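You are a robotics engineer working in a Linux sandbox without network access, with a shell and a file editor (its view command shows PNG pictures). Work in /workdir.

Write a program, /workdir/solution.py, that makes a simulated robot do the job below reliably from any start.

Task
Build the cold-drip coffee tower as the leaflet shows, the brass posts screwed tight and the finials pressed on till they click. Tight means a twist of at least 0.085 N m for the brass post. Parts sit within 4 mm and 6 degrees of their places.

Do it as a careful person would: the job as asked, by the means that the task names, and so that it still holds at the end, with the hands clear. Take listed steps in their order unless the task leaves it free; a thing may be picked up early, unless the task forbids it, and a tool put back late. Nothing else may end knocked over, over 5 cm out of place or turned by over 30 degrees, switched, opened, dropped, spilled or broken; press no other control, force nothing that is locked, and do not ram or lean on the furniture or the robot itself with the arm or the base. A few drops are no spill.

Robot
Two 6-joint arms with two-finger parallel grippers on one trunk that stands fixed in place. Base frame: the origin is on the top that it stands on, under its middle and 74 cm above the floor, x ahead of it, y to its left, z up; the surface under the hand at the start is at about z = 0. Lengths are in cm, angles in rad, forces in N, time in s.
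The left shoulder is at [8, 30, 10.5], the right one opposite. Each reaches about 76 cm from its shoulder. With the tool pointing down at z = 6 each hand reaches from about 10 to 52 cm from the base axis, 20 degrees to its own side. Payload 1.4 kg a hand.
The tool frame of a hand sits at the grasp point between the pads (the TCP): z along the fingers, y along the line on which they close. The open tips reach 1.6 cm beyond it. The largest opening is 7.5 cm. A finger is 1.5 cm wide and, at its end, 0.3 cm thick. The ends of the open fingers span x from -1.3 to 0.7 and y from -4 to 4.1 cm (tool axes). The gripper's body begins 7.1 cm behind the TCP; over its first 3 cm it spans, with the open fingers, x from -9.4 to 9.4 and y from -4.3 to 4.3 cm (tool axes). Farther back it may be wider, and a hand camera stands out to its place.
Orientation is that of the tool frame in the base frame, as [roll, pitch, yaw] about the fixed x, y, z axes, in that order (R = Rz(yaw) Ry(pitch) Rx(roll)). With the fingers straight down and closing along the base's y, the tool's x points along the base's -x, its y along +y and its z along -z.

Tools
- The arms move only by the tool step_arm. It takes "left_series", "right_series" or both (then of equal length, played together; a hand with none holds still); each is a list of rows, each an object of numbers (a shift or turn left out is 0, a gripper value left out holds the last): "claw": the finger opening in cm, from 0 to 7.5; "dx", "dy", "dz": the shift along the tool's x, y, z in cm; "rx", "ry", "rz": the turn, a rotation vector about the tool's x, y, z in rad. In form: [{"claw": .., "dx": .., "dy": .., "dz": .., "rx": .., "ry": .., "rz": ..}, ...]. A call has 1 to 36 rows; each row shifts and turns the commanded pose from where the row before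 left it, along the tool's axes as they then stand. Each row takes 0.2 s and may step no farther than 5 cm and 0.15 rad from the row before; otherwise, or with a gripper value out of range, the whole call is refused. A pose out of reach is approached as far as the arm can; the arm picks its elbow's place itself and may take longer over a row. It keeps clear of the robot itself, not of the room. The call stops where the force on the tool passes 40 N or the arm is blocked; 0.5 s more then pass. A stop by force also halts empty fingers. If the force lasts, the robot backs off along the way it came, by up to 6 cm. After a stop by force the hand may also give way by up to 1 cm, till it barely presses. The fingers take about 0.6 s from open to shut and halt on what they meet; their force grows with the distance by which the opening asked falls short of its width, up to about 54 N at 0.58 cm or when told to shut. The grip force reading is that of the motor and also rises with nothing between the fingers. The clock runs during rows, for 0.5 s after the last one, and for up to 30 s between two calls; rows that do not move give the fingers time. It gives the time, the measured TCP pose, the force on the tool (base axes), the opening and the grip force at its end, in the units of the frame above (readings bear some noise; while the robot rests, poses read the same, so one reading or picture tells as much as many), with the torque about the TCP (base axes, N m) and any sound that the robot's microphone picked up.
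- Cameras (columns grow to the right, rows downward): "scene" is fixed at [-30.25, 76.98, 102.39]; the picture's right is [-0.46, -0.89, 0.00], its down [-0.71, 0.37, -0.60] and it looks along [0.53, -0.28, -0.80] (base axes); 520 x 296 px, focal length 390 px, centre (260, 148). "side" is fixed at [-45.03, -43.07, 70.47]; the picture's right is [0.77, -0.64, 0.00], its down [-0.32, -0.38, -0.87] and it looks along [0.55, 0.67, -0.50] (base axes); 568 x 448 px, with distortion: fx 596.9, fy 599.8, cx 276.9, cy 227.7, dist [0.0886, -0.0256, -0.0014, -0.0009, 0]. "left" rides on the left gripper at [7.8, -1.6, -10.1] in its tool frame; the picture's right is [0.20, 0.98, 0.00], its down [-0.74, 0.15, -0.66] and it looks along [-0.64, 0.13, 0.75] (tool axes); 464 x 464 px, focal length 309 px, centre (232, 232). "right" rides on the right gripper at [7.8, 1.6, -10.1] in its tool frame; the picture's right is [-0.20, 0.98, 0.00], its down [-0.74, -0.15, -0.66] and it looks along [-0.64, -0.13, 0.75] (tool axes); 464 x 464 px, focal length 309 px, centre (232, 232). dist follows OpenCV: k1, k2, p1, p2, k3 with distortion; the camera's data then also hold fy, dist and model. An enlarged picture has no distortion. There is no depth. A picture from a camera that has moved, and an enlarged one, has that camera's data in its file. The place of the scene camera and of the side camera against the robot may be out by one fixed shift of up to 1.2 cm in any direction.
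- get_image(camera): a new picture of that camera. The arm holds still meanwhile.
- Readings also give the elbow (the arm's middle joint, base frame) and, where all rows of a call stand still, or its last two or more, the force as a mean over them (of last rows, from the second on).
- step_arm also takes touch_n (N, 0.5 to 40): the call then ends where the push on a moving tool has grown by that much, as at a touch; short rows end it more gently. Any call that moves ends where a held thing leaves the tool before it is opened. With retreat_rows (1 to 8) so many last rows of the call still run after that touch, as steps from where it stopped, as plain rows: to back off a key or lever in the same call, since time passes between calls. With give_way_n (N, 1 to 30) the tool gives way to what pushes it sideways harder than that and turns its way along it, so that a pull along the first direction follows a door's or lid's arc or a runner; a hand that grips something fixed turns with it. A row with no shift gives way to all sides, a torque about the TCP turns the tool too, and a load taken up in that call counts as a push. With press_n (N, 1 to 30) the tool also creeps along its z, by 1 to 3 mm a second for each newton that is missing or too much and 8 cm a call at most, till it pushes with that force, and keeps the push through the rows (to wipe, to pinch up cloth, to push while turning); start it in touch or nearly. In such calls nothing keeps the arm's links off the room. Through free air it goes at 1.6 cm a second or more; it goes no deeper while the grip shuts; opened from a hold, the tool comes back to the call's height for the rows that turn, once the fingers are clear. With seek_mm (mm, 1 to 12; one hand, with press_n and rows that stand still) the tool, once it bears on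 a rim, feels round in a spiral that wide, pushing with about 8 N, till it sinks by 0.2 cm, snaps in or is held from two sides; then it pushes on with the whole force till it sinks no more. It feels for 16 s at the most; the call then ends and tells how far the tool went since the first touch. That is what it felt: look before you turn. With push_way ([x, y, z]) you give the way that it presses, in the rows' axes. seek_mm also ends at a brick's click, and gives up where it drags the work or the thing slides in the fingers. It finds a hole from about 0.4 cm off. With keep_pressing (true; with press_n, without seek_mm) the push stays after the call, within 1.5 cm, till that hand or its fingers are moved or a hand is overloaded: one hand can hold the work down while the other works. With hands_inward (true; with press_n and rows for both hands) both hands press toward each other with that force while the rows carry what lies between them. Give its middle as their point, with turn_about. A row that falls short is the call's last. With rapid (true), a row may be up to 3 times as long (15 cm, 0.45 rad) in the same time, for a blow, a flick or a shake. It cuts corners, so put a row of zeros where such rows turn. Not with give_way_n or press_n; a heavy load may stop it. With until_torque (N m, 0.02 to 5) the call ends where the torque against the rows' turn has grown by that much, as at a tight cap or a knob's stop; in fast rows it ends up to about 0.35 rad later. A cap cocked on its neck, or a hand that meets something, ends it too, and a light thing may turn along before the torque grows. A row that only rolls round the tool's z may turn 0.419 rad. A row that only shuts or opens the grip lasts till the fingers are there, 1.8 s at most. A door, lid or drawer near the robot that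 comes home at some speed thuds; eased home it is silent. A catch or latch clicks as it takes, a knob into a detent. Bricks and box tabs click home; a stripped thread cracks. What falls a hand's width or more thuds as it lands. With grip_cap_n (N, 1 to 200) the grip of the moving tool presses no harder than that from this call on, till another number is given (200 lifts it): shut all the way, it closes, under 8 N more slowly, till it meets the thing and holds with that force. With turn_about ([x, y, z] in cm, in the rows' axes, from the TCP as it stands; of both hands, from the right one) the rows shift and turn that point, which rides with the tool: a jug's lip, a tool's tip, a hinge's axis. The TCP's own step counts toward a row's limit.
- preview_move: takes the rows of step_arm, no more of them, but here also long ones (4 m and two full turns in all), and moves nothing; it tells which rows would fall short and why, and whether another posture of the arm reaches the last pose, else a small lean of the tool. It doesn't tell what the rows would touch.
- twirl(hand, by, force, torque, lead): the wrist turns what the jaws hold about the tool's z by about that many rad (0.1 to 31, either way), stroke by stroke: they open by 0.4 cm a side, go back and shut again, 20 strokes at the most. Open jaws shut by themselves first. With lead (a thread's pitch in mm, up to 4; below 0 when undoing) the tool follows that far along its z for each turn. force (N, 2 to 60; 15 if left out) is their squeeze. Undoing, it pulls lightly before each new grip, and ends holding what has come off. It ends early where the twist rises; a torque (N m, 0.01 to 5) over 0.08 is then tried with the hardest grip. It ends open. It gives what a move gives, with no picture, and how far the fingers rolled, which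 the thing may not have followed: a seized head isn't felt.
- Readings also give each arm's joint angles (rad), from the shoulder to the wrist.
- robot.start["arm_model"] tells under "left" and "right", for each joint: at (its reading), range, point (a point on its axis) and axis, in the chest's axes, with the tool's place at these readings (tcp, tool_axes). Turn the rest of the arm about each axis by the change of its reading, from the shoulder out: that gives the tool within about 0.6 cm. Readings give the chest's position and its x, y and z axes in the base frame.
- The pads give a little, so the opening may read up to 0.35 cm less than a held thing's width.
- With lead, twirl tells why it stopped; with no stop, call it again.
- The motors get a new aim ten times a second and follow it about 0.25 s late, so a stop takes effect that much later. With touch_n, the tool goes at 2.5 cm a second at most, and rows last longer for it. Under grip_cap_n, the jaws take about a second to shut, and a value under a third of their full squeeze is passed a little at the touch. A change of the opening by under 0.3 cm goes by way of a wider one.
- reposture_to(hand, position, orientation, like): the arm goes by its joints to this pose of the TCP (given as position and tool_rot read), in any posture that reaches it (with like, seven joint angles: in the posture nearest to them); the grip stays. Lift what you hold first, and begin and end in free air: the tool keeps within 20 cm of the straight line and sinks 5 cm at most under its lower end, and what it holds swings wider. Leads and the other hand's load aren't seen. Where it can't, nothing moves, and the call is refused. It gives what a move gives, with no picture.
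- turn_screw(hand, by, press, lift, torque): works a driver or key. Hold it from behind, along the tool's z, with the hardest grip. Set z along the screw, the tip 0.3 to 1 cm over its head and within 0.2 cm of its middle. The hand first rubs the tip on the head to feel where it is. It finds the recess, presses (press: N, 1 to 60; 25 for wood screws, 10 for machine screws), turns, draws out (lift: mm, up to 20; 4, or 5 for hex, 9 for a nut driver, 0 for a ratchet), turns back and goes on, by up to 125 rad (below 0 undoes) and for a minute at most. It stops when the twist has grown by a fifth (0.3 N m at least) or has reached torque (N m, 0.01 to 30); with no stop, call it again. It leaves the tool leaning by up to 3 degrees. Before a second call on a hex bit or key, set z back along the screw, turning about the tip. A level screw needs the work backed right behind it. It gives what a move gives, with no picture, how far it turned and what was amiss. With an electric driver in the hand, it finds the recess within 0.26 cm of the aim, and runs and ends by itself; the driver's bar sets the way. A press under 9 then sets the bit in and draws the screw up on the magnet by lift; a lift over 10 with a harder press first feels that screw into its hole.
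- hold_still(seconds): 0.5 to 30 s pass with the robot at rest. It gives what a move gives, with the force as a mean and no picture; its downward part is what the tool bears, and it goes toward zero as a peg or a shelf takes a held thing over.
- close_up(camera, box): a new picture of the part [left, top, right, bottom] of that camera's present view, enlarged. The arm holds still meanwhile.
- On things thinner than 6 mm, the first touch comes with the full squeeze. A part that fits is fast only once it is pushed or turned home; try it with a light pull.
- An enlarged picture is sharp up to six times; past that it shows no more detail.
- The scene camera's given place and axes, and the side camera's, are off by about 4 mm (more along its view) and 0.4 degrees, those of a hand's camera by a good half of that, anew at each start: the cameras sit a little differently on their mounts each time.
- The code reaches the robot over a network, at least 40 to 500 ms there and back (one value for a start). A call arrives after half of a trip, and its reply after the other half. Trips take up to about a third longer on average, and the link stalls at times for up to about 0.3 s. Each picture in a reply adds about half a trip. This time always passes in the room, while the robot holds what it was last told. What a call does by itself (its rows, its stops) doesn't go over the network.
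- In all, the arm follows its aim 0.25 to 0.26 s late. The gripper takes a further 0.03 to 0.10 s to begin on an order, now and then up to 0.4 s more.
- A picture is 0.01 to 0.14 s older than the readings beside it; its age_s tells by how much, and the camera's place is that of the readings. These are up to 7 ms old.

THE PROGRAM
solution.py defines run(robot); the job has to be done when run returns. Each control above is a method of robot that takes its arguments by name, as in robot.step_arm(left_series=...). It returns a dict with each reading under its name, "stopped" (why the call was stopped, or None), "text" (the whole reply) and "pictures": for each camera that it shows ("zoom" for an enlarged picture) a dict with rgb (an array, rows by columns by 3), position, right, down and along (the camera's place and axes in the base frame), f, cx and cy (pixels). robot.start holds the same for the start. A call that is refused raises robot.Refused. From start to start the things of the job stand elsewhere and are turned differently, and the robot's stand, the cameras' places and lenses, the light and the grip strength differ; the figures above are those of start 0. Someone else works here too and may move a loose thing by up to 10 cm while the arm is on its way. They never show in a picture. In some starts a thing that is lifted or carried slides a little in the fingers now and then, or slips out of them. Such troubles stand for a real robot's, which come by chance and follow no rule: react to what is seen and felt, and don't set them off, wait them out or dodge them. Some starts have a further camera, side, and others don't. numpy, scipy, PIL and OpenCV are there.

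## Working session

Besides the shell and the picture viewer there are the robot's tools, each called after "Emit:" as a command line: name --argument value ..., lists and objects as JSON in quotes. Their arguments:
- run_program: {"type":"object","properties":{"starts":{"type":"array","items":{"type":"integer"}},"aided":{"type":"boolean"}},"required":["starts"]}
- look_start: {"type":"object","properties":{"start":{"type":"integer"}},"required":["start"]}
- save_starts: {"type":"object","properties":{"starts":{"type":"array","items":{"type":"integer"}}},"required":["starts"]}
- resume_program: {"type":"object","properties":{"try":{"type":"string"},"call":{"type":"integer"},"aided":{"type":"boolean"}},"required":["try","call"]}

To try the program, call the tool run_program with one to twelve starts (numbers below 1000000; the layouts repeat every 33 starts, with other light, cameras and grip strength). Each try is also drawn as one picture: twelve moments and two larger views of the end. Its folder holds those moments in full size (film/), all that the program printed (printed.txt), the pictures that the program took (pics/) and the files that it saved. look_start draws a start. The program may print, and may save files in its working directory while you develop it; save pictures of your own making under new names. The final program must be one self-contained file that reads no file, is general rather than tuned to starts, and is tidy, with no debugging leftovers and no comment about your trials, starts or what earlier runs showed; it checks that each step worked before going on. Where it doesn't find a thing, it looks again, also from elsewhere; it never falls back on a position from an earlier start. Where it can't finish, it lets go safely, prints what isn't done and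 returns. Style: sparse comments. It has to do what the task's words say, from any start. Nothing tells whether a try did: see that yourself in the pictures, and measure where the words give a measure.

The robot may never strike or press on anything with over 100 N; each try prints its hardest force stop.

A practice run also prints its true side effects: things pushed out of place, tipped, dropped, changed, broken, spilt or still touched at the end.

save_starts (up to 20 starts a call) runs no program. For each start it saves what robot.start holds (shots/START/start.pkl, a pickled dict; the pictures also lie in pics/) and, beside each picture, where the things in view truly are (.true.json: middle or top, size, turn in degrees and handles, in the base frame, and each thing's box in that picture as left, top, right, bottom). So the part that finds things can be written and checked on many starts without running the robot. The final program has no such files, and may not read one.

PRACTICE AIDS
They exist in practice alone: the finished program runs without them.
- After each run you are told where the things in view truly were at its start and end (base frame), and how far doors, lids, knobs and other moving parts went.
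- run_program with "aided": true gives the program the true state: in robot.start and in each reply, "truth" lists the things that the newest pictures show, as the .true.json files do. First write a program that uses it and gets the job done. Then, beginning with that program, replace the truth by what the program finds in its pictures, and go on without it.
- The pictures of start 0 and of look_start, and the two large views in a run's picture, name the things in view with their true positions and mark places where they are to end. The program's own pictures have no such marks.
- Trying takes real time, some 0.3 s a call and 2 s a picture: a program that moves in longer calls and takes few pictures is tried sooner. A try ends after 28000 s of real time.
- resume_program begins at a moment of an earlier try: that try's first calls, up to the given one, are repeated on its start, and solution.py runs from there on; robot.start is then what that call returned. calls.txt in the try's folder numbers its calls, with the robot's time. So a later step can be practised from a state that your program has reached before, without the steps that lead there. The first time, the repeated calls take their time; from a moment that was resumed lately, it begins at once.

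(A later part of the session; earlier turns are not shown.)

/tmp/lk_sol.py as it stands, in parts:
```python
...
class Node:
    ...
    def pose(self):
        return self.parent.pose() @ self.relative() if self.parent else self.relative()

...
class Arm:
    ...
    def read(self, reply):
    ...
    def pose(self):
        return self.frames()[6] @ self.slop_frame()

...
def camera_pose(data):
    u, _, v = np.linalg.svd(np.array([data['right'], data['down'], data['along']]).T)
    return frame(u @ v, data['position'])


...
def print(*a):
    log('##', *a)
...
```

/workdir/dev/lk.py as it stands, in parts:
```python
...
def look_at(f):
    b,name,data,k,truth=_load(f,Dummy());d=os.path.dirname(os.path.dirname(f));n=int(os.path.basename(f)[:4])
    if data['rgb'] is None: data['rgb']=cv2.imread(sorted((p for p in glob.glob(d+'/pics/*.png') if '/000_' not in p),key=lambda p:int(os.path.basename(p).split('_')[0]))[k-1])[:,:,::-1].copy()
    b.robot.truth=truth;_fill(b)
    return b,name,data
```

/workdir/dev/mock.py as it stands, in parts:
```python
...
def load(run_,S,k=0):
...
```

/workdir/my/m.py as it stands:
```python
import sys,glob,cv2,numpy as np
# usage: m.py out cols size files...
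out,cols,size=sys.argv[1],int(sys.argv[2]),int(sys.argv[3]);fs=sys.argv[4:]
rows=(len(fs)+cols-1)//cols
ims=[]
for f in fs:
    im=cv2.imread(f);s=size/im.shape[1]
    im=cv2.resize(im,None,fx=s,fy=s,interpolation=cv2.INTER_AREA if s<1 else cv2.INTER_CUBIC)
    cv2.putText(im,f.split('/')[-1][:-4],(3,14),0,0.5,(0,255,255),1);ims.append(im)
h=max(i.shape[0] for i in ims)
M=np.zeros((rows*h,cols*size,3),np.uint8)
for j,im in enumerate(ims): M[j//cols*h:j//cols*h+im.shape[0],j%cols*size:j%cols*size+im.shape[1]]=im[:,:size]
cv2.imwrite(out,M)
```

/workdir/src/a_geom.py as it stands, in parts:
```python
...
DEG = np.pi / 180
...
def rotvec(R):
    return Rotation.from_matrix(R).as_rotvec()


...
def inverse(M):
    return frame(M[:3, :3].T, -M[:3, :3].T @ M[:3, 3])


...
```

```bash
cd /workdir; export OMP_NUM_THREADS=1; python dev/bias.py 026,027 | tail -30; grep -h -A22 "STEP 6 " data/027/34/log.txt | cut -c1-170; grep -h -A26 "STEP 7 " data/027/34/log.txt | cut -c1-170
```

```text
brass 19 mean [ 0.04 -0.02  0.  ] sd [0.1  0.06 0.06] max [0.23 0.17 0.1 ] lean 21
collar 23 mean [-0.03 -0.01 -0.01] sd [0.07 0.04 0.04] max [0.16 0.09 0.1 ] lean 23
deck 45 mean [ 0. -0. -0.] sd [0.05 0.04 0.04] max [0.11 0.09 0.1 ] lean 30
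narrow 23 mean [ 0.06  0.02 -0.03] sd [0.08 0.07 0.04] max [0.26 0.25 0.1 ] lean 28
filter 23 mean [ 0.13  0.03 -0.08] sd [0.06 0.04 0.04] max [0.24 0.12 0.14] lean 28
spreader 23 mean [ 0.02  0.01 -0.1 ] sd [0.07 0.04 0.04] max [0.2  0.09 0.17] lean 26
black 46 mean [ 0.03  0.01 -0.  ] sd [0.08 0.04 0.04] max [0.21 0.12 0.09] lean 28
finial 25 mean [ 0.    0.01 -0.01] sd [0.11 0.04 0.04] max [0.36 0.1  0.11] lean 35
wide 21 mean [ 0.04  0.01 -0.08] sd [0.06 0.04 0.06] max [0.19 0.08 0.18] lean 39
valve 23 mean [-0.11 -0.01  0.02] sd [0.12 0.04 0.06] max [0.46 0.07 0.2 ] lean 43
lid 19 mean [-0.03  0.01 -0.01] sd [0.04 0.05 0.03] max [0.11 0.11 0.05] lean 46
STEP 6 narrow call 319 t 664.3 cpu 51
 > carry Place(narrow [56.81  0.28  0.02]) Place(narrow [36.29 17.04 11.08])
 > plan Place(narrow [56.81  0.28  0.02]) Place(narrow [36.29 17.04 11.08])
 < plan [St(l narrow h-30 lean40 cost1.4 at [56.81  0.28  0.02]) .. St(l narrow h-17 lean40 cost0.4 at [36.29 17.04 11.08])]  cpu0.4
 > take St(l narrow h-30 lean40 cost1.4 at [56.81  0.28  0.02])
   320 t668 step l n8 claw 7.2  [56.46, 1.92, 12.59] F [5.3, -3.0, 1.5] Tz 0.06 w 7.24 0.1  
   321 look left f309 cpu0.3 narroL:0.08/73 
 > lose Part(narrow [56.81  0.28  0.02] tilt 0.3)
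   322 t669 step l n1   [55.98, 2.21, 13.29] F [5.4, -2.4, 1.8] Tz -0.02 w 7.24 0.0  
## the narrow is not where it was; trying again
 > peek   
   323 t672 step l n9   [35.76, 16.98, 21.01] F [-0.4, -0.6, -0.8] Tz 0.06 w 7.24 0.1  
   324 look left f309 cpu0.6 deckB:0.95/59 collaB:0.90/24 lidL:0.91/46 spreaL:0.84/100 brassB:0.86/21 brassB:0.91/17 
 > peek   None 60 [ 0.71 -0.47 -0.52]
   325 t676 step r n11   [39.44, -20.31, 18.3] F [0.6, 0.2, 2.0] Tz -0.02 w 7.52 0.1  
   326 look right f309 cpu0.3 baseB:0.94/51 deckB:0.93/28 collaB:0.77/45 lidL:0.87/100 beakeB:0.95/22 narroL:0.74/100 spreaL:0.86/64 finiaL:0.96/44 brassB:0.86/53 brassB:
 > carry Place(narrow [56.78  0.29  0.02]) Place(narrow [36.25 17.03 11.08])
 > plan Place(narrow [56.78  0.29  0.02]) Place(narrow [36.25 17.03 11.08])
 < plan [St(l narrow h-42 lean45 cost1.5 at [56.78  0.29  0.02]) .. St(l narrow h-11 lean45 cost0.5 at [36.25 17.03 11.08])]  cpu0.5
 > take St(l narrow h-42 lean45 cost1.5 at [56.78  0.29  0.02])
   327 t679 step l n9 claw 7.2  [56.66, 1.43, 12.58] F [6.4, -3.7, 1.6] Tz -0.01 w 7.24 0.0  
   328 look left f309 cpu0.3 narroL:0.08/70 
 > lose Part(narrow [56.78  0.29  0.02] tilt 0.1)
STEP 7 filter call 378 t 751.0 cpu 65
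 > carry Place(filter [21.05  4.21  0.02]) Place(filter [35.81 17.2  12.74])
 > plan Place(filter [21.05  4.21  0.02]) Place(filter [35.81 17.2  12.74])
 < plan [St(l filter h-54 lean28 cost0.4 at [21.05  4.21  0.02]) .. St(l filter h-10 lean28 cost2.4 at [35.81 17.2  12.74])]  cpu0.8
 > take St(l filter h-54 lean28 cost0.4 at [21.05  4.21  0.02])
   379 t755 step l n1 claw 3.5  [36.71, 17.78, 20.0] F [1.6, 1.1, 1.0] Tz 0.0 w 3.89 0.1  
   380 t758 step l n12 claw 3.5  [21.89, 6.78, 13.43] F [2.3, -1.5, 0.7] Tz -0.06 w 3.51 0.1  
   381 look left f309 cpu0.2 baseB:0.47/24 lidL:0.89/100 wideL:0.93/16 spreaL:0.84/100 filteL:0.74/53 
   382 t760 step l n8   [22.1, 6.64, 6.13] F [-0.1, -0.5, 2.0] Tz -0.01 w 3.51 0.1  
   383 look left f309 cpu0.3 baseB:0.83/19 lidL:0.89/100 wideL:0.97/10 spreaL:0.80/100 filteL:0.79/100 
   384 t762 step l n5   [22.17, 6.72, 4.31] F [-0.4, -0.7, 1.4] Tz 0.04 w 3.51 0.1  
   385 t764 step l n1 claw 0.0 {'grip_cap_n': 200} [22.14, 6.64, 4.25] F [-1.2, -0.1, 4.1] Tz 0.05 w 0.97 58.6  
   386 t766 step l n7   [22.41, 6.62, 13.43] F [-0.3, 0.7, -2.5] Tz 0.04 w 0.97 59.6  
 > set_down St(l filter h-10 lean28 cost2.3 at [35.95 17.19 12.76])
   387 t770 step l n15   [36.31, 18.32, 23.57] F [-2.8, 0.4, -2.3] Tz 0.03 w 0.97 59.3  
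   388 look left f309 cpu0.2 deckB:0.90/20 lidL:0.81/41 narroB:0.83/62 filteH:0.81/85 
      held est-true [-0.14  0.17 -0.14] tilt est 1.0 true 1 true [36.2, 17.0, 21.4]
   389 t771 step l n3   [36.18, 18.2, 22.63] F [3.8, -1.8, 2.6] Tz -0.02 w 0.97 59.1  
   390 t772 step l n2   [36.21, 18.21, 22.18] F [3.7, -1.1, 3.1] Tz 0.0 w 0.97 58.7  
   391 look left f638 cpu0.3 deckB:0.98/8 narroB:0.85/68 filteH:0.78/85 brassB:0.72/13 
      held est-true [-0.13  0.18 -0.08] tilt est 0.3 true 1 true [36.1, 17.0, 19.9]
 < line_up None off [-0.03 -0.02  5.2 ] h 5.20 tilt 0.3 cpu0.3
   392 t774 step l n4   [36.24, 18.33, 21.84] F [-0.7, 1.2, -0.7] Tz -0.06 w 0.97 58.5  
   393 t775 step l n4   [36.21, 18.27, 21.51] F [4.2, -1.3, 3.3] Tz 0.0 w 0.97 58.7  
   394 t777 step l n4   [36.15, 18.1, 21.11] F [4.5, -1.1, 2.5] Tz 0.0 w 0.97 59.0  
   395 t778 step l n5   [36.19, 18.34, 20.28] F [3.6, -2.6, 3.1] Tz 0.05 w 0.97 59.0  
   396 t780 step l n5   [36.18, 18.23, 19.54] F [1.9, 0.2, 2.2] Tz 0.0 w 0.97 59.3  
```

```bash
cd /workdir; cat src/c_arm.py; sed -n '/STEP 6 /,/STEP 7 /p' data/027/34/log.txt | cut -c1-200 | sed -n 18,75p
```

```text
# ---------------------------------------------------------------- the robot

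FRICTION = np.array([1.5, 2.2, 2.7, 8.8, 8.0, 8.7]) * 1e-3
STIFFNESS = np.array([300, 300, 450, 15, 17, 9]) * 100.0
BACKLASH = np.array([2.5e-3, 0, 0, 0, 0, 0])
SLOP = spread(0.045, 0.045, 0.13, 0.13)
# joint offsets, shift and tilt of the foot, and the bend of four joints under the hand's weight
ARM_MEAN = np.r_[np.zeros(10), -0.014, 2.4e-4, 0, 3e-4, 3e-4]
ARM_SIGMA = np.r_[0.012, 0.012, 0.02, 0.055, 0.035, 0.035, 2, 2, 2, 0.003, 0.005, 1e-4, 1e-4, 3e-4, 4e-4]


def levers(frames):
    return np.r_[-UP, np.cross(apply(frames[6], (-4.4, 0, -9)), -UP)] @ joint_twists(frames)


def pushing(q, frames, point, force):
    """The angles to ask for so that the soft joints, standing at q, push that point straight down with that force."""
    return q - force * np.r_[UP, np.cross(point, UP)] @ joint_twists(frames) / STIFFNESS


class Arm:
    """An arm: its readings, its command and the errors that lie between the readings and its true pose."""

    def __init__(self, est, side, reply):
        self.est, self.side, self.foot = est, side, foot_of(side)
        self.block, self.slop = est.grow(ARM_SIGMA), est.grow(SLOP)
        self.q, self.play, self.load = joints_for(side, hand_pose((40, 29.7 * SIDES[side], 13), 0, 0)), 0.0, None
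        self.refused = []  # postures at which the robot would not go on, for fear of meeting itself
        home = links(side, self.q)[6]
        est.measure((adjoint(at(-home[:3, 3])) @ self.jacobian())[:3], home[:3, 3] - self.position(), [0.2] * 3)
        self.read(reply)
        self.lose_command()

    def read(self, reply):
        side, s = self.side, SIDES[self.side]
        self.reading = frame(Rotation.from_euler('xyz', reply[side + '_tool_rot']).as_matrix(), reply[side + '_position'])
        a = reply[side + '_joint angles']
        q = np.array([-s * a[0], a[1], a[3] - np.pi / 2, a[4], s * (a[5] - np.pi / 2), -s * a[6]])
        other = joints_for(side, self.reading)
        if other is not None and norm(other - q) < 0.02:
            q = (q + other) / 2
        moved = norm(q - self.q)
        if moved > 1e-3:
            keep = 0.65 * np.exp(-moved / 0.5)
            self.est.fade(self.slop, keep, SLOP * np.sqrt(1 - keep ** 2))
        self.play = np.clip(self.play + (q - self.q)[0] / BACKLASH[0], -1, 1)
        self.q, self.width = q, reply[side + '_width']
        self.force, self.torque = np.array(reply[side + '_contact_force']), np.array(reply[side + '_wrist_torque'])

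    def errors(self, frames):
        """The true frame of the foot, and how far the joints stand from their readings."""
        x = self.est.x[self.block] + ARM_MEAN
        return at(x[6:9]) @ about(self.foot, (x[9], x[10], 0)), x[:6] + np.r_[0, x[11:], 0] * levers(frames)

    def frames(self):
        stand, offsets = self.errors(links(self.side, self.q))
        return [stand @ M for M in links(self.side, self.q + offsets - BACKLASH * self.play)]

    def slop_frame(self):
        x = self.est.x[self.slop]
        return frame(rot(x[3:]), x[:3])

    def pose(self):
        return self.frames()[6] @ self.slop_frame()

    def position(self):
        return self.pose()[:3, 3]

    def jacobian(self):
        frames, J = self.frames(), np.zeros((6, len(self.est.x)))
        twists = joint_twists(frames)
        J[:, self.block] = np.c_[twists, adjoint(at(self.foot))[:, :5], (twists * levers(frames))[:, 1:5]]
        J[:, self.slop] = adjoint(frames[6])
        return J

    def aim(self, M):
        """The readings at which the tool truly lies at M, or None."""
        stand, offsets = self.errors(links(self.side, self.q))
        q = joints_for(self.side, inverse(stand) @ M @ inverse(self.slop_frame()))
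        return None if q is None else q - self.errors(links(self.side, q))[1]

    def rows(self, path):
        """The rows that lead through these joint angles, with each joint led by its friction and backlash."""
        rows, way, play, last = [], np.zeros(6), self.play, self.q - BACKLASH * self.play
        for q in path:
            way = np.clip(way + (q - last) / 2e-3, -1, 1)
            play = np.clip(play + 2 * (q - last)[0] / BACKLASH[0], -1, 1)
            M, last = links(self.side, q + FRICTION * way + BACKLASH * play)[6], q
            D = inverse(self.command) @ M
            pieces = int(max(norm(D[:3, 3]) / 4.9, norm(rotvec(D[:3, :3])) / 0.147)) + 1
            for A, B in itertools.pairwise(between(self.command, M, u) for u in np.linspace(0, 1, pieces + 1)):
                D = inverse(A) @ B
                rows.append(dict(zip(('dx', 'dy', 'dz', 'rx', 'ry', 'rz'), map(float, np.r_[D[:3, 3], rotvec(D[:3, :3])]))))
            self.command = frame(rot(rotvec(M[:3, :3])), M[:3, 3])
        self.expected = links(self.side, last + BACKLASH * play)[6]
        return rows

    def lose_command(self):
        """After a stop the command lies near the reading."""
        self.command, self.free_moves = self.reading, 0

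    def learn_command(self):
        """A free move that ends off its aim tells where the command really lies."""
        self.free_moves = 1 if norm((self.reading - self.expected)[:3, 3]) > 1 else self.free_moves + 1
        self.command = between(self.command, self.reading @ inverse(self.expected) @ self.command, max(0.8 / self.free_moves, 0.2))

    def blocks(self):
        return arm_blocks(self.side, self.frames(), self.width)


def camera_pose(data):
    u, _, v = np.linalg.svd(np.array([data['right'], data['down'], data['along']]).T)
    return frame(u @ v, data['position'])


def stitched(tiles):
    """One picture from enlarged parts of the same view."""
    scale = [tiles[0]['f'] / tile['f'] for tile in tiles]
    corners = np.array([k * np.array([-t['cx'], -t['cy'], t['rgb'].shape[1] - t['cx'], t['rgb'].shape[0] - t['cy']])
                        for k, t in zip(scale, tiles)])
    low = corners[:, :2].min(0)
    size = tuple(int(n) for n in corners[:, 2:].max(0) - low)
    rgb, known = np.zeros((size[1], size[0], 3), np.uint8), np.zeros(size[::-1], bool)
    for k, tile, corner in zip(scale, tiles, corners):
        A = np.c_[np.eye(2) * k, corner[:2] - low + (k - 1) / 2]
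        covered = cv2.warpAffine(np.ones(tile['rgb'].shape[:2], np.uint8), A, size, flags=cv2.INTER_NEAREST) > 0
        rgb[covered] = cv2.warpAffine(np.ascontiguousarray(tile['rgb']), A, size, borderMode=cv2.BORDER_REPLICATE)[covered]
        known |= covered
    return dict(tiles[0], rgb=rgb, cx=-low[0], cy=-low[1], known=known)
 > plan Place(narrow [56.78  0.29  0.02]) Place(narrow [36.25 17.03 11.08])
 < plan [St(l narrow h-42 lean45 cost1.5 at [56.78  0.29  0.02]) .. St(l narrow h-11 lean45 cost0.5 at [36.25 17.03 11.08])]  cpu0.5
 > take St(l narrow h-42 lean45 cost1.5 at [56.78  0.29  0.02])
   327 t679 step l n9 claw 7.2  [56.66, 1.43, 12.58] F [6.4, -3.7, 1.6] Tz -0.01 w 7.24 0.0  
   328 look left f309 cpu0.3 narroL:0.08/70 
 > lose Part(narrow [56.78  0.29  0.02] tilt 0.1)
   329 t681 step l n1   [56.91, 1.28, 13.46] F [2.6, -1.7, 0.3] Tz -0.06 w 7.24 0.1  
## the narrow is not where it was; trying again
 > peek   
   330 t684 step r n8   [31.98, -10.12, 21.1] F [2.9, 1.5, 2.6] Tz 0.05 w 7.52 0.0  
   331 look right f309 cpu0.6 baseB:0.91/22 lidL:0.85/100 spreaL:0.78/100 finiaL:0.92/100 
 > peek   None 60 [ 0.82  0.29 -0.49]
   332 t687 step r n8   [36.03, -26.47, 16.16] F [-1.1, -0.2, 1.4] Tz -0.01 w 7.52 0.1  
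   333 look right f309 cpu0.2 baseB:0.96/16 lidL:0.75/11 narroL:0.78/100 spreaL:0.82/100 
 > carry Place(narrow [56.83  0.28  0.01]) Place(narrow [36.26 17.02 11.08])
 > plan Place(narrow [56.83  0.28  0.01]) Place(narrow [36.26 17.02 11.08])
 < plan [St(l narrow h-12 lean40 cost1.6 at [56.83  0.28  0.01]) .. St(l narrow h-23 lean40 cost0.5 at [36.26 17.02 11.08])]  cpu0.3
 > take St(l narrow h-12 lean40 cost1.6 at [56.83  0.28  0.01])
   334 t689 step l n6 claw 7.2  [56.74, 0.99, 14.13] F [-6.0, 4.2, -2.1] Tz -0.05 w 7.24 0.1  
   335 look left f309 cpu0.1 narroL:0.06/41 
## the narrow is not where it was; trying again
 > carry Place(narrow [56.83  0.28  0.01]) Place(narrow [36.26 17.02 11.08])
 > plan Place(narrow [56.83  0.28  0.01]) Place(narrow [36.26 17.02 11.08])
 < plan [St(l narrow h-30 lean40 cost1.4 at [56.83  0.28  0.01]) .. St(l narrow h-23 lean40 cost0.5 at [36.26 17.02 11.08])]  cpu0.3
 > take St(l narrow h-30 lean40 cost1.4 at [56.83  0.28  0.01])
   336 t692 step l n5 claw 7.2  [56.35, 2.09, 12.55] F [0.9, -1.2, -0.4] Tz 0.05 w 7.24 0.0  
 > lose Part(narrow [56.83  0.28  0.01] tilt 0.1)
   337 look left f309 cpu0.2 narroM:0.17/73 MISSING narrow
   338 t693 step l n1   [55.64, 2.48, 13.06] F [2.7, -0.5, 1.1] Tz -0.06 w 7.24 0.0  
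## the narrow is not where it was; trying again
 > peek   
   339 t695 step r n4   [37.8, -19.02, 17.18] F [-3.7, -1.9, -3.1] Tz -0.03 w 7.52 0.2  
   340 look right f309 cpu0.5 baseB:0.93/28 lidL:0.86/78 spreaL:0.88/100 finiaL:0.92/100 brassB:0.87/14 
 > peek   None 60 [ 0.58  0.64 -0.51]
   341 t698 step l n9   [32.33, 9.5, 18.93] F [0.2, -0.7, -1.9] Tz -0.03 w 7.24 0.0  
   342 look left f309 cpu0.2 baseB:0.87/37 deckB:0.92/89 deckL:0.89/64 lidL:0.87/72 beakeB:0.97/8 narroL:0.73/100 finiaL:0.92/100 brassB:0.88/23 brassB:0.88/71 brassB:0.67/44 
 > carry Place(narrow [56.81  0.28  0.02]) Place(narrow [36.26 17.02 11.09])
 > plan Place(narrow [56.81  0.28  0.02]) Place(narrow [36.26 17.02 11.09])
 < plan [St(l narrow h-12 lean45 cost1.6 at [56.81  0.28  0.02]) .. St(l narrow h-23 lean45 cost0.5 at [36.26 17.02 11.09])]  cpu0.3
 > take St(l narrow h-12 lean45 cost1.6 at [56.81  0.28  0.02])
   343 t701 step r n10   [32.35, -30.08, 28.92] F [0.6, 1.7, 0.2] Tz 0.06 w 7.52 0.0  
   344 t704 step l n9 claw 7.2  [56.61, 1.85, 12.45] F [6.3, -3.9, 1.3] Tz 0.06 w 7.24 0.0  
   345 look left f309 cpu0.2 narroL:0.09/71 
 > lose Part(narrow [56.81  0.28  0.02] tilt 0.1)
   346 t705 step l n3   [56.25, 1.8, 13.8] F [-5.0, 4.4, -1.5] Tz -0.02 w 7.24 0.1  
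## the narrow is not where it was; trying again
 > peek   
   347 t708 step r n9   [36.82, -12.44, 18.04] F [0.1, -1.2, 0.1] Tz -0.01 w 7.52 0.1  
   348 look right f309 cpu0.7 baseB:0.92/52 deckB:0.93/27 collaB:0.79/25 lidL:0.89/100 beakeB:0.90/21 spreaL:0.77/31 finiaL:0.93/100 brassB:0.82/40 brassB:0.93/56 
 > peek   None 60 [ 0.7   0.52 -0.49]
   349 t711 step l n9   [40.41, 22.38, 20.46] F [4.0, -1.6, 2.5] Tz 0.04 w 7.24 0.0  
   350 look left f309 cpu0.2 deckB:0.96/34 collaB:0.98/5 narroL:0.76/100 brassB:0.77/17 
 > carry Place(narrow [56.8   0.28  0.02]) Place(narrow [36.26 17.02 11.09])
 > plan Place(narrow [56.8   0.28  0.02]) Place(narrow [36.26 17.02 11.09])
 < plan [St(l narrow h12 lean56 cost1.7 at [56.8   0.28  0.02]) .. St(l narrow h-41 lean56 cost0.6 at [36.26 17.02 11.09])]  cpu0.3
 > take St(l narrow h12 lean56 cost1.7 at [56.8   0.28  0.02])
   351 t714 step r n9   [32.35, -30.03, 28.81] F [-0.3, 1.1, -2.0] Tz 0.06 w 7.52 0.2  
   352 t716 step l n9 claw 7.2  [56.95, 0.99, 13.44] F [0.2, 0.5, 1.5] Tz -0.05 w 7.24 0.1  
```

```bash
cd /workdir; sed -n '/STEP 6 /,/STEP 7 /p' data/027/34/log.txt | cut -c1-200 | sed -n 75,90p; python my/m.py my/v34.png 3 500 data/027/34/views/0321.jpg data/027/34/views/0328.jpg data/027/34/views/0335.jpg data/027/34/views/0345.jpg data/027/34/views/0353.jpg data/027/34/views/0355.jpg
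```

```text
   352 t716 step l n9 claw 7.2  [56.95, 0.99, 13.44] F [0.2, 0.5, 1.5] Tz -0.05 w 7.24 0.1  
   353 look left f309 cpu0.1 narroL:0.80/43 
   354 t719 step l n7   [56.93, 0.83, 8.21] F [1.9, -1.8, 2.1] Tz -0.07 w 7.24 0.0  
   355 look left f309 cpu0.2 narroL:0.58/82 
   356 t721 step l n6   [56.94, 0.88, 4.06] F [-0.2, 0.8, 1.1] Tz -0.03 w 7.24 0.0  
   357 t723 step l n1 claw 0.0 {'grip_cap_n': 25} [57.08, 0.84, 4.05] F [2.0, -3.7, 3.1] Tz 0.0 w 4.71 23.0  
   358 t725 step l n7   [57.27, 1.08, 13.1] F [2.4, -3.3, 1.0] Tz 0.02 w 4.71 22.7  
 > set_down St(l narrow h-17 lean57 cost0.9 at [36.26 17.02 11.09])
   359 t728 step l n9   [36.32, 18.32, 18.74] F [-0.1, -0.4, -3.1] Tz 0.02 w 4.71 22.6  
   360 look left f309 cpu0.5 narroH:0.72/81 brassB:0.69/9 brassB:0.58/17 deckB:0.19/44 brassB:0.38/11 
      held est-true [-0.22  0.01  0.2 ] tilt est 1.2 true 2 true [35.9, 17.3, 18.3]
 > find_tower left
   361 look left f309 cpu0.5 deckB:0.68/38 narroH:0.66/80 brassB:0.82/11 brassB:0.25/9 
      held est-true [-0.62  0.11 -0.28] tilt est 0.7 true 1 true [36.1, 17.2, 19.0]
 > peek   None 60
   362 t732 step l n13   [25.76, 27.07, 17.86] F [2.8, 0.6, 0.7] Tz 0.03 w 4.71 22.7  
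```

View /workdir/my/v34.png

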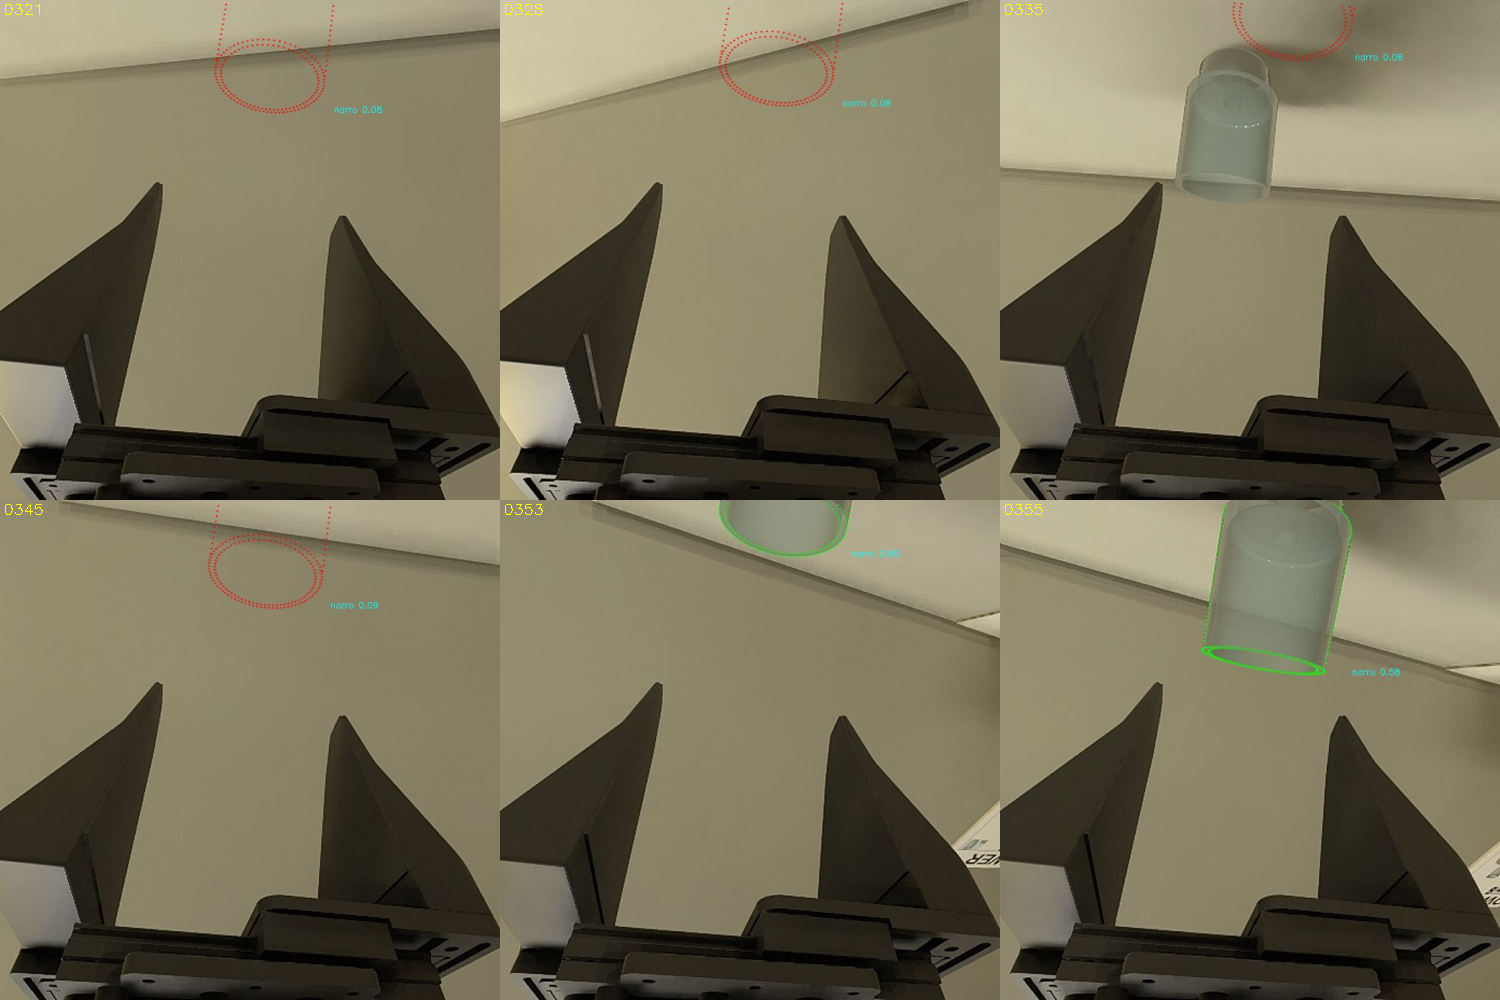

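```bash
cd /workdir; export OMP_NUM_THREADS=1; cat > /tmp/a.py <<'E'
exec(open('/workdir/dev/lk.py').read())
mv={m['n']:m for m in pickle.load(open('/workdir/data/027/34/moves.pkl','rb'))}
for n in (321,324,328,335,337,345,353,355,360):
    b,name,data=look_at('/workdir/data/027/34/looks/%04d.pkl'%n);a=b.arms[name]
    D=inverse(a.reading@b.cameras[name].local)@camera_pose(data)
    m=mv.get(n-1)
    print(n,'cam diff',D[:3,3],rotvec(D[:3,:3])/DEG,'age',data.get('age_s'),'q',a.q/DEG,'q-cmd',(m['q']-m['cmd'])/DEG if m and m['cmd'] is not None else None,'F',a.force)
    E=inverse(a.reading)@a.pose();print('     est err',E[:3,3],rotvec(E[:3,:3])/DEG, 'q0',m['q0']/DEG)
E
python /tmp/a.py; sed -n 1,140p src/a_geom.py
```

```text
321 cam diff [ 0.06 -0.12  0.03] [ 0.12 -0.09  0.11] age 0.024 q [-28.78  55.63 -63.38  61.95  -1.82   2.2 ] q-cmd [-0.    0.22  0.11  1.29  0.34 -0.75] F [ 5.3 -3.   1.5]
     est err [-0.68 -1.2  -0.89] [-1.06 -5.75 -1.51] q0 [-29.61  11.41 -10.69  74.6    8.97 -21.86]
324 cam diff [ 0.02 -0.03 -0.07] [-0.02 -0.08  0.06] age 0.025 q [-21.67   2.69  -7.26  72.02  -7.52  13.85] q-cmd [-0.2  -0.02  0.66 -1.4   0.42 -0.72] F [-0.4 -0.6 -0.8]
     est err [-0.55 -1.23 -0.66] [-2.19 -5.76 -1.1 ] q0 [-28.69  47.66 -49.18  53.48  -1.95   2.35]
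328 cam diff [ 0.02  0.07 -0.05] [-0.12 -0.07  0.07] age 0.031 q [-27.07  54.29 -59.82  58.73 -11.62  12.52] q-cmd [ 0.05  0.72 -0.86  1.7   0.49  0.5 ] F [ 6.4 -3.7  1.6]
     est err [-0.76 -0.85 -0.78] [-2.23 -5.33 -0.73] q0 [-21.67   2.56  -7.35  72.14  -7.65  14.04]
335 cam diff [ 0.02 -0.03  0.06] [-0.08  0.21  0.03] age 0.03 q [-32.6   49.21 -52.16  52.37  13.31 -12.6 ] q-cmd [ 0.03 -0.17 -0.62 -0.82 -0.6   0.72] F [-6.   4.2 -2.1]
     est err [-0.59 -0.94 -1.24] [ 0.18 -5.53 -3.06] q0 [-27.07  57.62 -68.3   64.46 -11.51  12.58]
337 cam diff [ 0.07 -0.01 -0.06] [ 0.16 -0.04  0.14] age 0.049 q [-28.86  55.55 -63.34  62.37  -1.07   2.12] q-cmd [-0.11  0.19  0.67  0.52  1.07 -0.82] F [ 0.9 -1.2 -0.4]
     est err [-0.67 -1.19 -0.9 ] [-1.08 -5.73 -1.53] q0 [-32.6   49.21 -52.16  52.37  13.31 -12.6 ]
345 cam diff [ 0.05 -0.05  0.08] [-0.09 -0.14  0.07] age 0.029 q [-31.9   55.79 -62.72  61.23  13.31 -13.5 ] q-cmd [ 0.01  0.14  0.56  1.3   0.6  -1.13] F [ 6.3 -3.9  1.3]
     est err [-0.37 -1.22 -1.09] [ 0.51 -5.51 -2.93] q0 [-44.6   12.73 -14.91  84.42  26.42 -60.02]
353 cam diff [-0.04 -0.1  -0.  ] [-0.06  0.11  0.1 ] age 0.04 q [-37.87  52.27 -52.95  52.25  37.81 -31.61] q-cmd [ 0.18 -0.24 -0.5   0.77 -0.88  0.73] F [0.2 0.5 1.5]
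     est err [-0.3  -0.69 -1.44] [ 1.35 -4.12 -5.13] q0 [-11.78   8.8  -12.97  71.79  -3.56   7.36]
355 cam diff [-0.01 -0.07  0.04] [-0.01 -0.01  0.08] age 0.05 q [-38.12  49.6  -35.87  37.66  38.42 -32.09] q-cmd [ 0.05 -0.38  0.59 -0.05 -0.4   0.43] F [ 1.9 -1.8  2.1]
     est err [-0.3  -0.56 -1.43] [ 1.35 -4.06 -5.12] q0 [-37.87  52.27 -52.95  52.25  37.81 -31.61]
360 cam diff [ 0.09 -0.08  0.02] [-0.01 -0.27  0.08] age 0.034 q [-22.69 -21.87  29.26  33.56   3.71  -2.06] q-cmd [-0.19  0.31  0.47  1.37  0.79 -1.01] F [-0.1 -0.4 -3.1]
     est err [-0.96 -1.19 -1.79] [-0.53 -6.15 -1.8 ] q0 [-37.72  52.78 -52.94  51.5   38.38 -31.72]
"""Builds the cold-drip coffee tower.

Every part is a known solid of revolution. One Kalman filter holds the poses of the parts, the cameras and the
errors of both arms, and is corrected by matching the parts' outlines to edges in the pictures. Each part is
looked at, gripped, lined up by sight over its seat, set down by feel and checked. Lengths are in cm.
"""
import contextlib
import copy
import functools
import itertools

import cv2
import numpy as np
from numpy.linalg import norm
from scipy.linalg import block_diag
from scipy.optimize import linear_sum_assignment
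from scipy.spatial import ConvexHull, KDTree
from scipy.spatial.transform import Rotation

DEG = np.pi / 180
UP = np.array([0.0, 0.0, 1.0])


# ---------------------------------------------------------------- rigid motions

def rot(vector):
    return cv2.Rodrigues(np.array(vector, float))[0]


def rotvec(R):
    return Rotation.from_matrix(R).as_rotvec()


def rx(a):
    c, s = np.cos(a), np.sin(a)
    return np.array([[1, 0, 0], [0, c, -s], [0, s, c]])


def ry(a):
    c, s = np.cos(a), np.sin(a)
    return np.array([[c, 0, s], [0, 1, 0], [-s, 0, c]])


def rz(a):
    c, s = np.cos(a), np.sin(a)
    return np.array([[c, -s, 0], [s, c, 0], [0, 0, 1]])


def frame(R=np.eye(3), p=(0, 0, 0)):
    M = np.eye(4)
    M[:3, :3], M[:3, 3] = R, p
    return M


def at(p, yaw=0.0):
    return frame(rz(yaw), p)


def inverse(M):
    return frame(M[:3, :3].T, -M[:3, :3].T @ M[:3, 3])


def apply(M, X):
    return np.asarray(X, float) @ M[:3, :3].T + M[:3, 3]


def raised(M, height):
    return frame(M[:3, :3], M[:3, 3] + UP * height)


def about(point, vector):
    R = rot(vector)
    return frame(R, point - R @ point)


def between(A, B, u):
    return frame(A[:3, :3] @ rot(u * rotvec(A[:3, :3].T @ B[:3, :3])), A[:3, 3] + u * (B[:3, 3] - A[:3, 3]))


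def skew(p):
    return np.array([[0, -p[2], p[1]], [p[2], 0, -p[0]], [-p[1], p[0], 0]])


def adjoint(M):
    """Carries a small motion (shift, turn) from the frame M to the frame that M is given in."""
    A = np.zeros((6, 6))
    A[:3, :3] = A[3:, 3:] = M[:3, :3]
    A[:3, 3:] = skew(M[:3, 3]) @ M[:3, :3]
    return A


def wrap(angle, period=2 * np.pi):
    return (angle + period / 2) % period - period / 2


def yaw_of(M):
    return np.arctan2(M[1, 0], M[0, 0])


def tilt_of(M):
    return np.arccos(np.clip(M[2, 2], -1, 1))


def lies(M):
    return tilt_of(M) > 60 * DEG


def unit(v):
    return v / (norm(v, axis=-1, keepdims=True) + 1e-12)


def circle(radius, count):
    a = np.arange(count) * 2 * np.pi / count
    return radius * np.c_[np.cos(a), np.sin(a)]


# ---------------------------------------------------------------- the arms

SIDES = {'left': 1, 'right': -1}
WRIST_TO_TOOL = np.array([[0, 0, 1.0], [0, 1, 0], [-1, 0, 0]])
TCP_OFFSET = np.array([4.4, 0, 16.63])
UPPER_ARM, FOREARM, WRIST = 26.4, np.array([24.5, 0, 6.0]), 7.4
LIMITS = np.array([[-2.58, 2.58], [-1.535, 2.059], [-1.535, 1.483], [-1.535, 1.535], [-1.535, 1.535], [-2.059, 2.059]])
OPEN, PINCH = 7.5, (-0.1, 0, 0.8)


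def foot_of(side):
    return np.array([6, 30.0 * SIDES[side], 10.5])


def links(side, q):
    """The frames of the six joints and of the tool."""
    turns = (rz(q[0]), ry(q[1]), ry(q[2]), ry(q[3]), rz(q[4]), rx(q[5]), WRIST_TO_TOOL)
    shifts = (foot_of(side), (2, 0, 0), (0, 0, UPPER_ARM), FOREARM, (WRIST, 0, 0), (0, 0, 0), WRIST_TO_TOOL @ TCP_OFFSET)
    return list(itertools.accumulate(map(frame, turns, shifts), np.matmul))


def joint_twists(frames):
    axes = np.array([M[:3, k] for M, k in zip(frames, (2, 1, 1, 1, 2, 0))])
    return np.c_[np.cross([M[:3, 3] for M in frames[:6]], axes), axes].T
```

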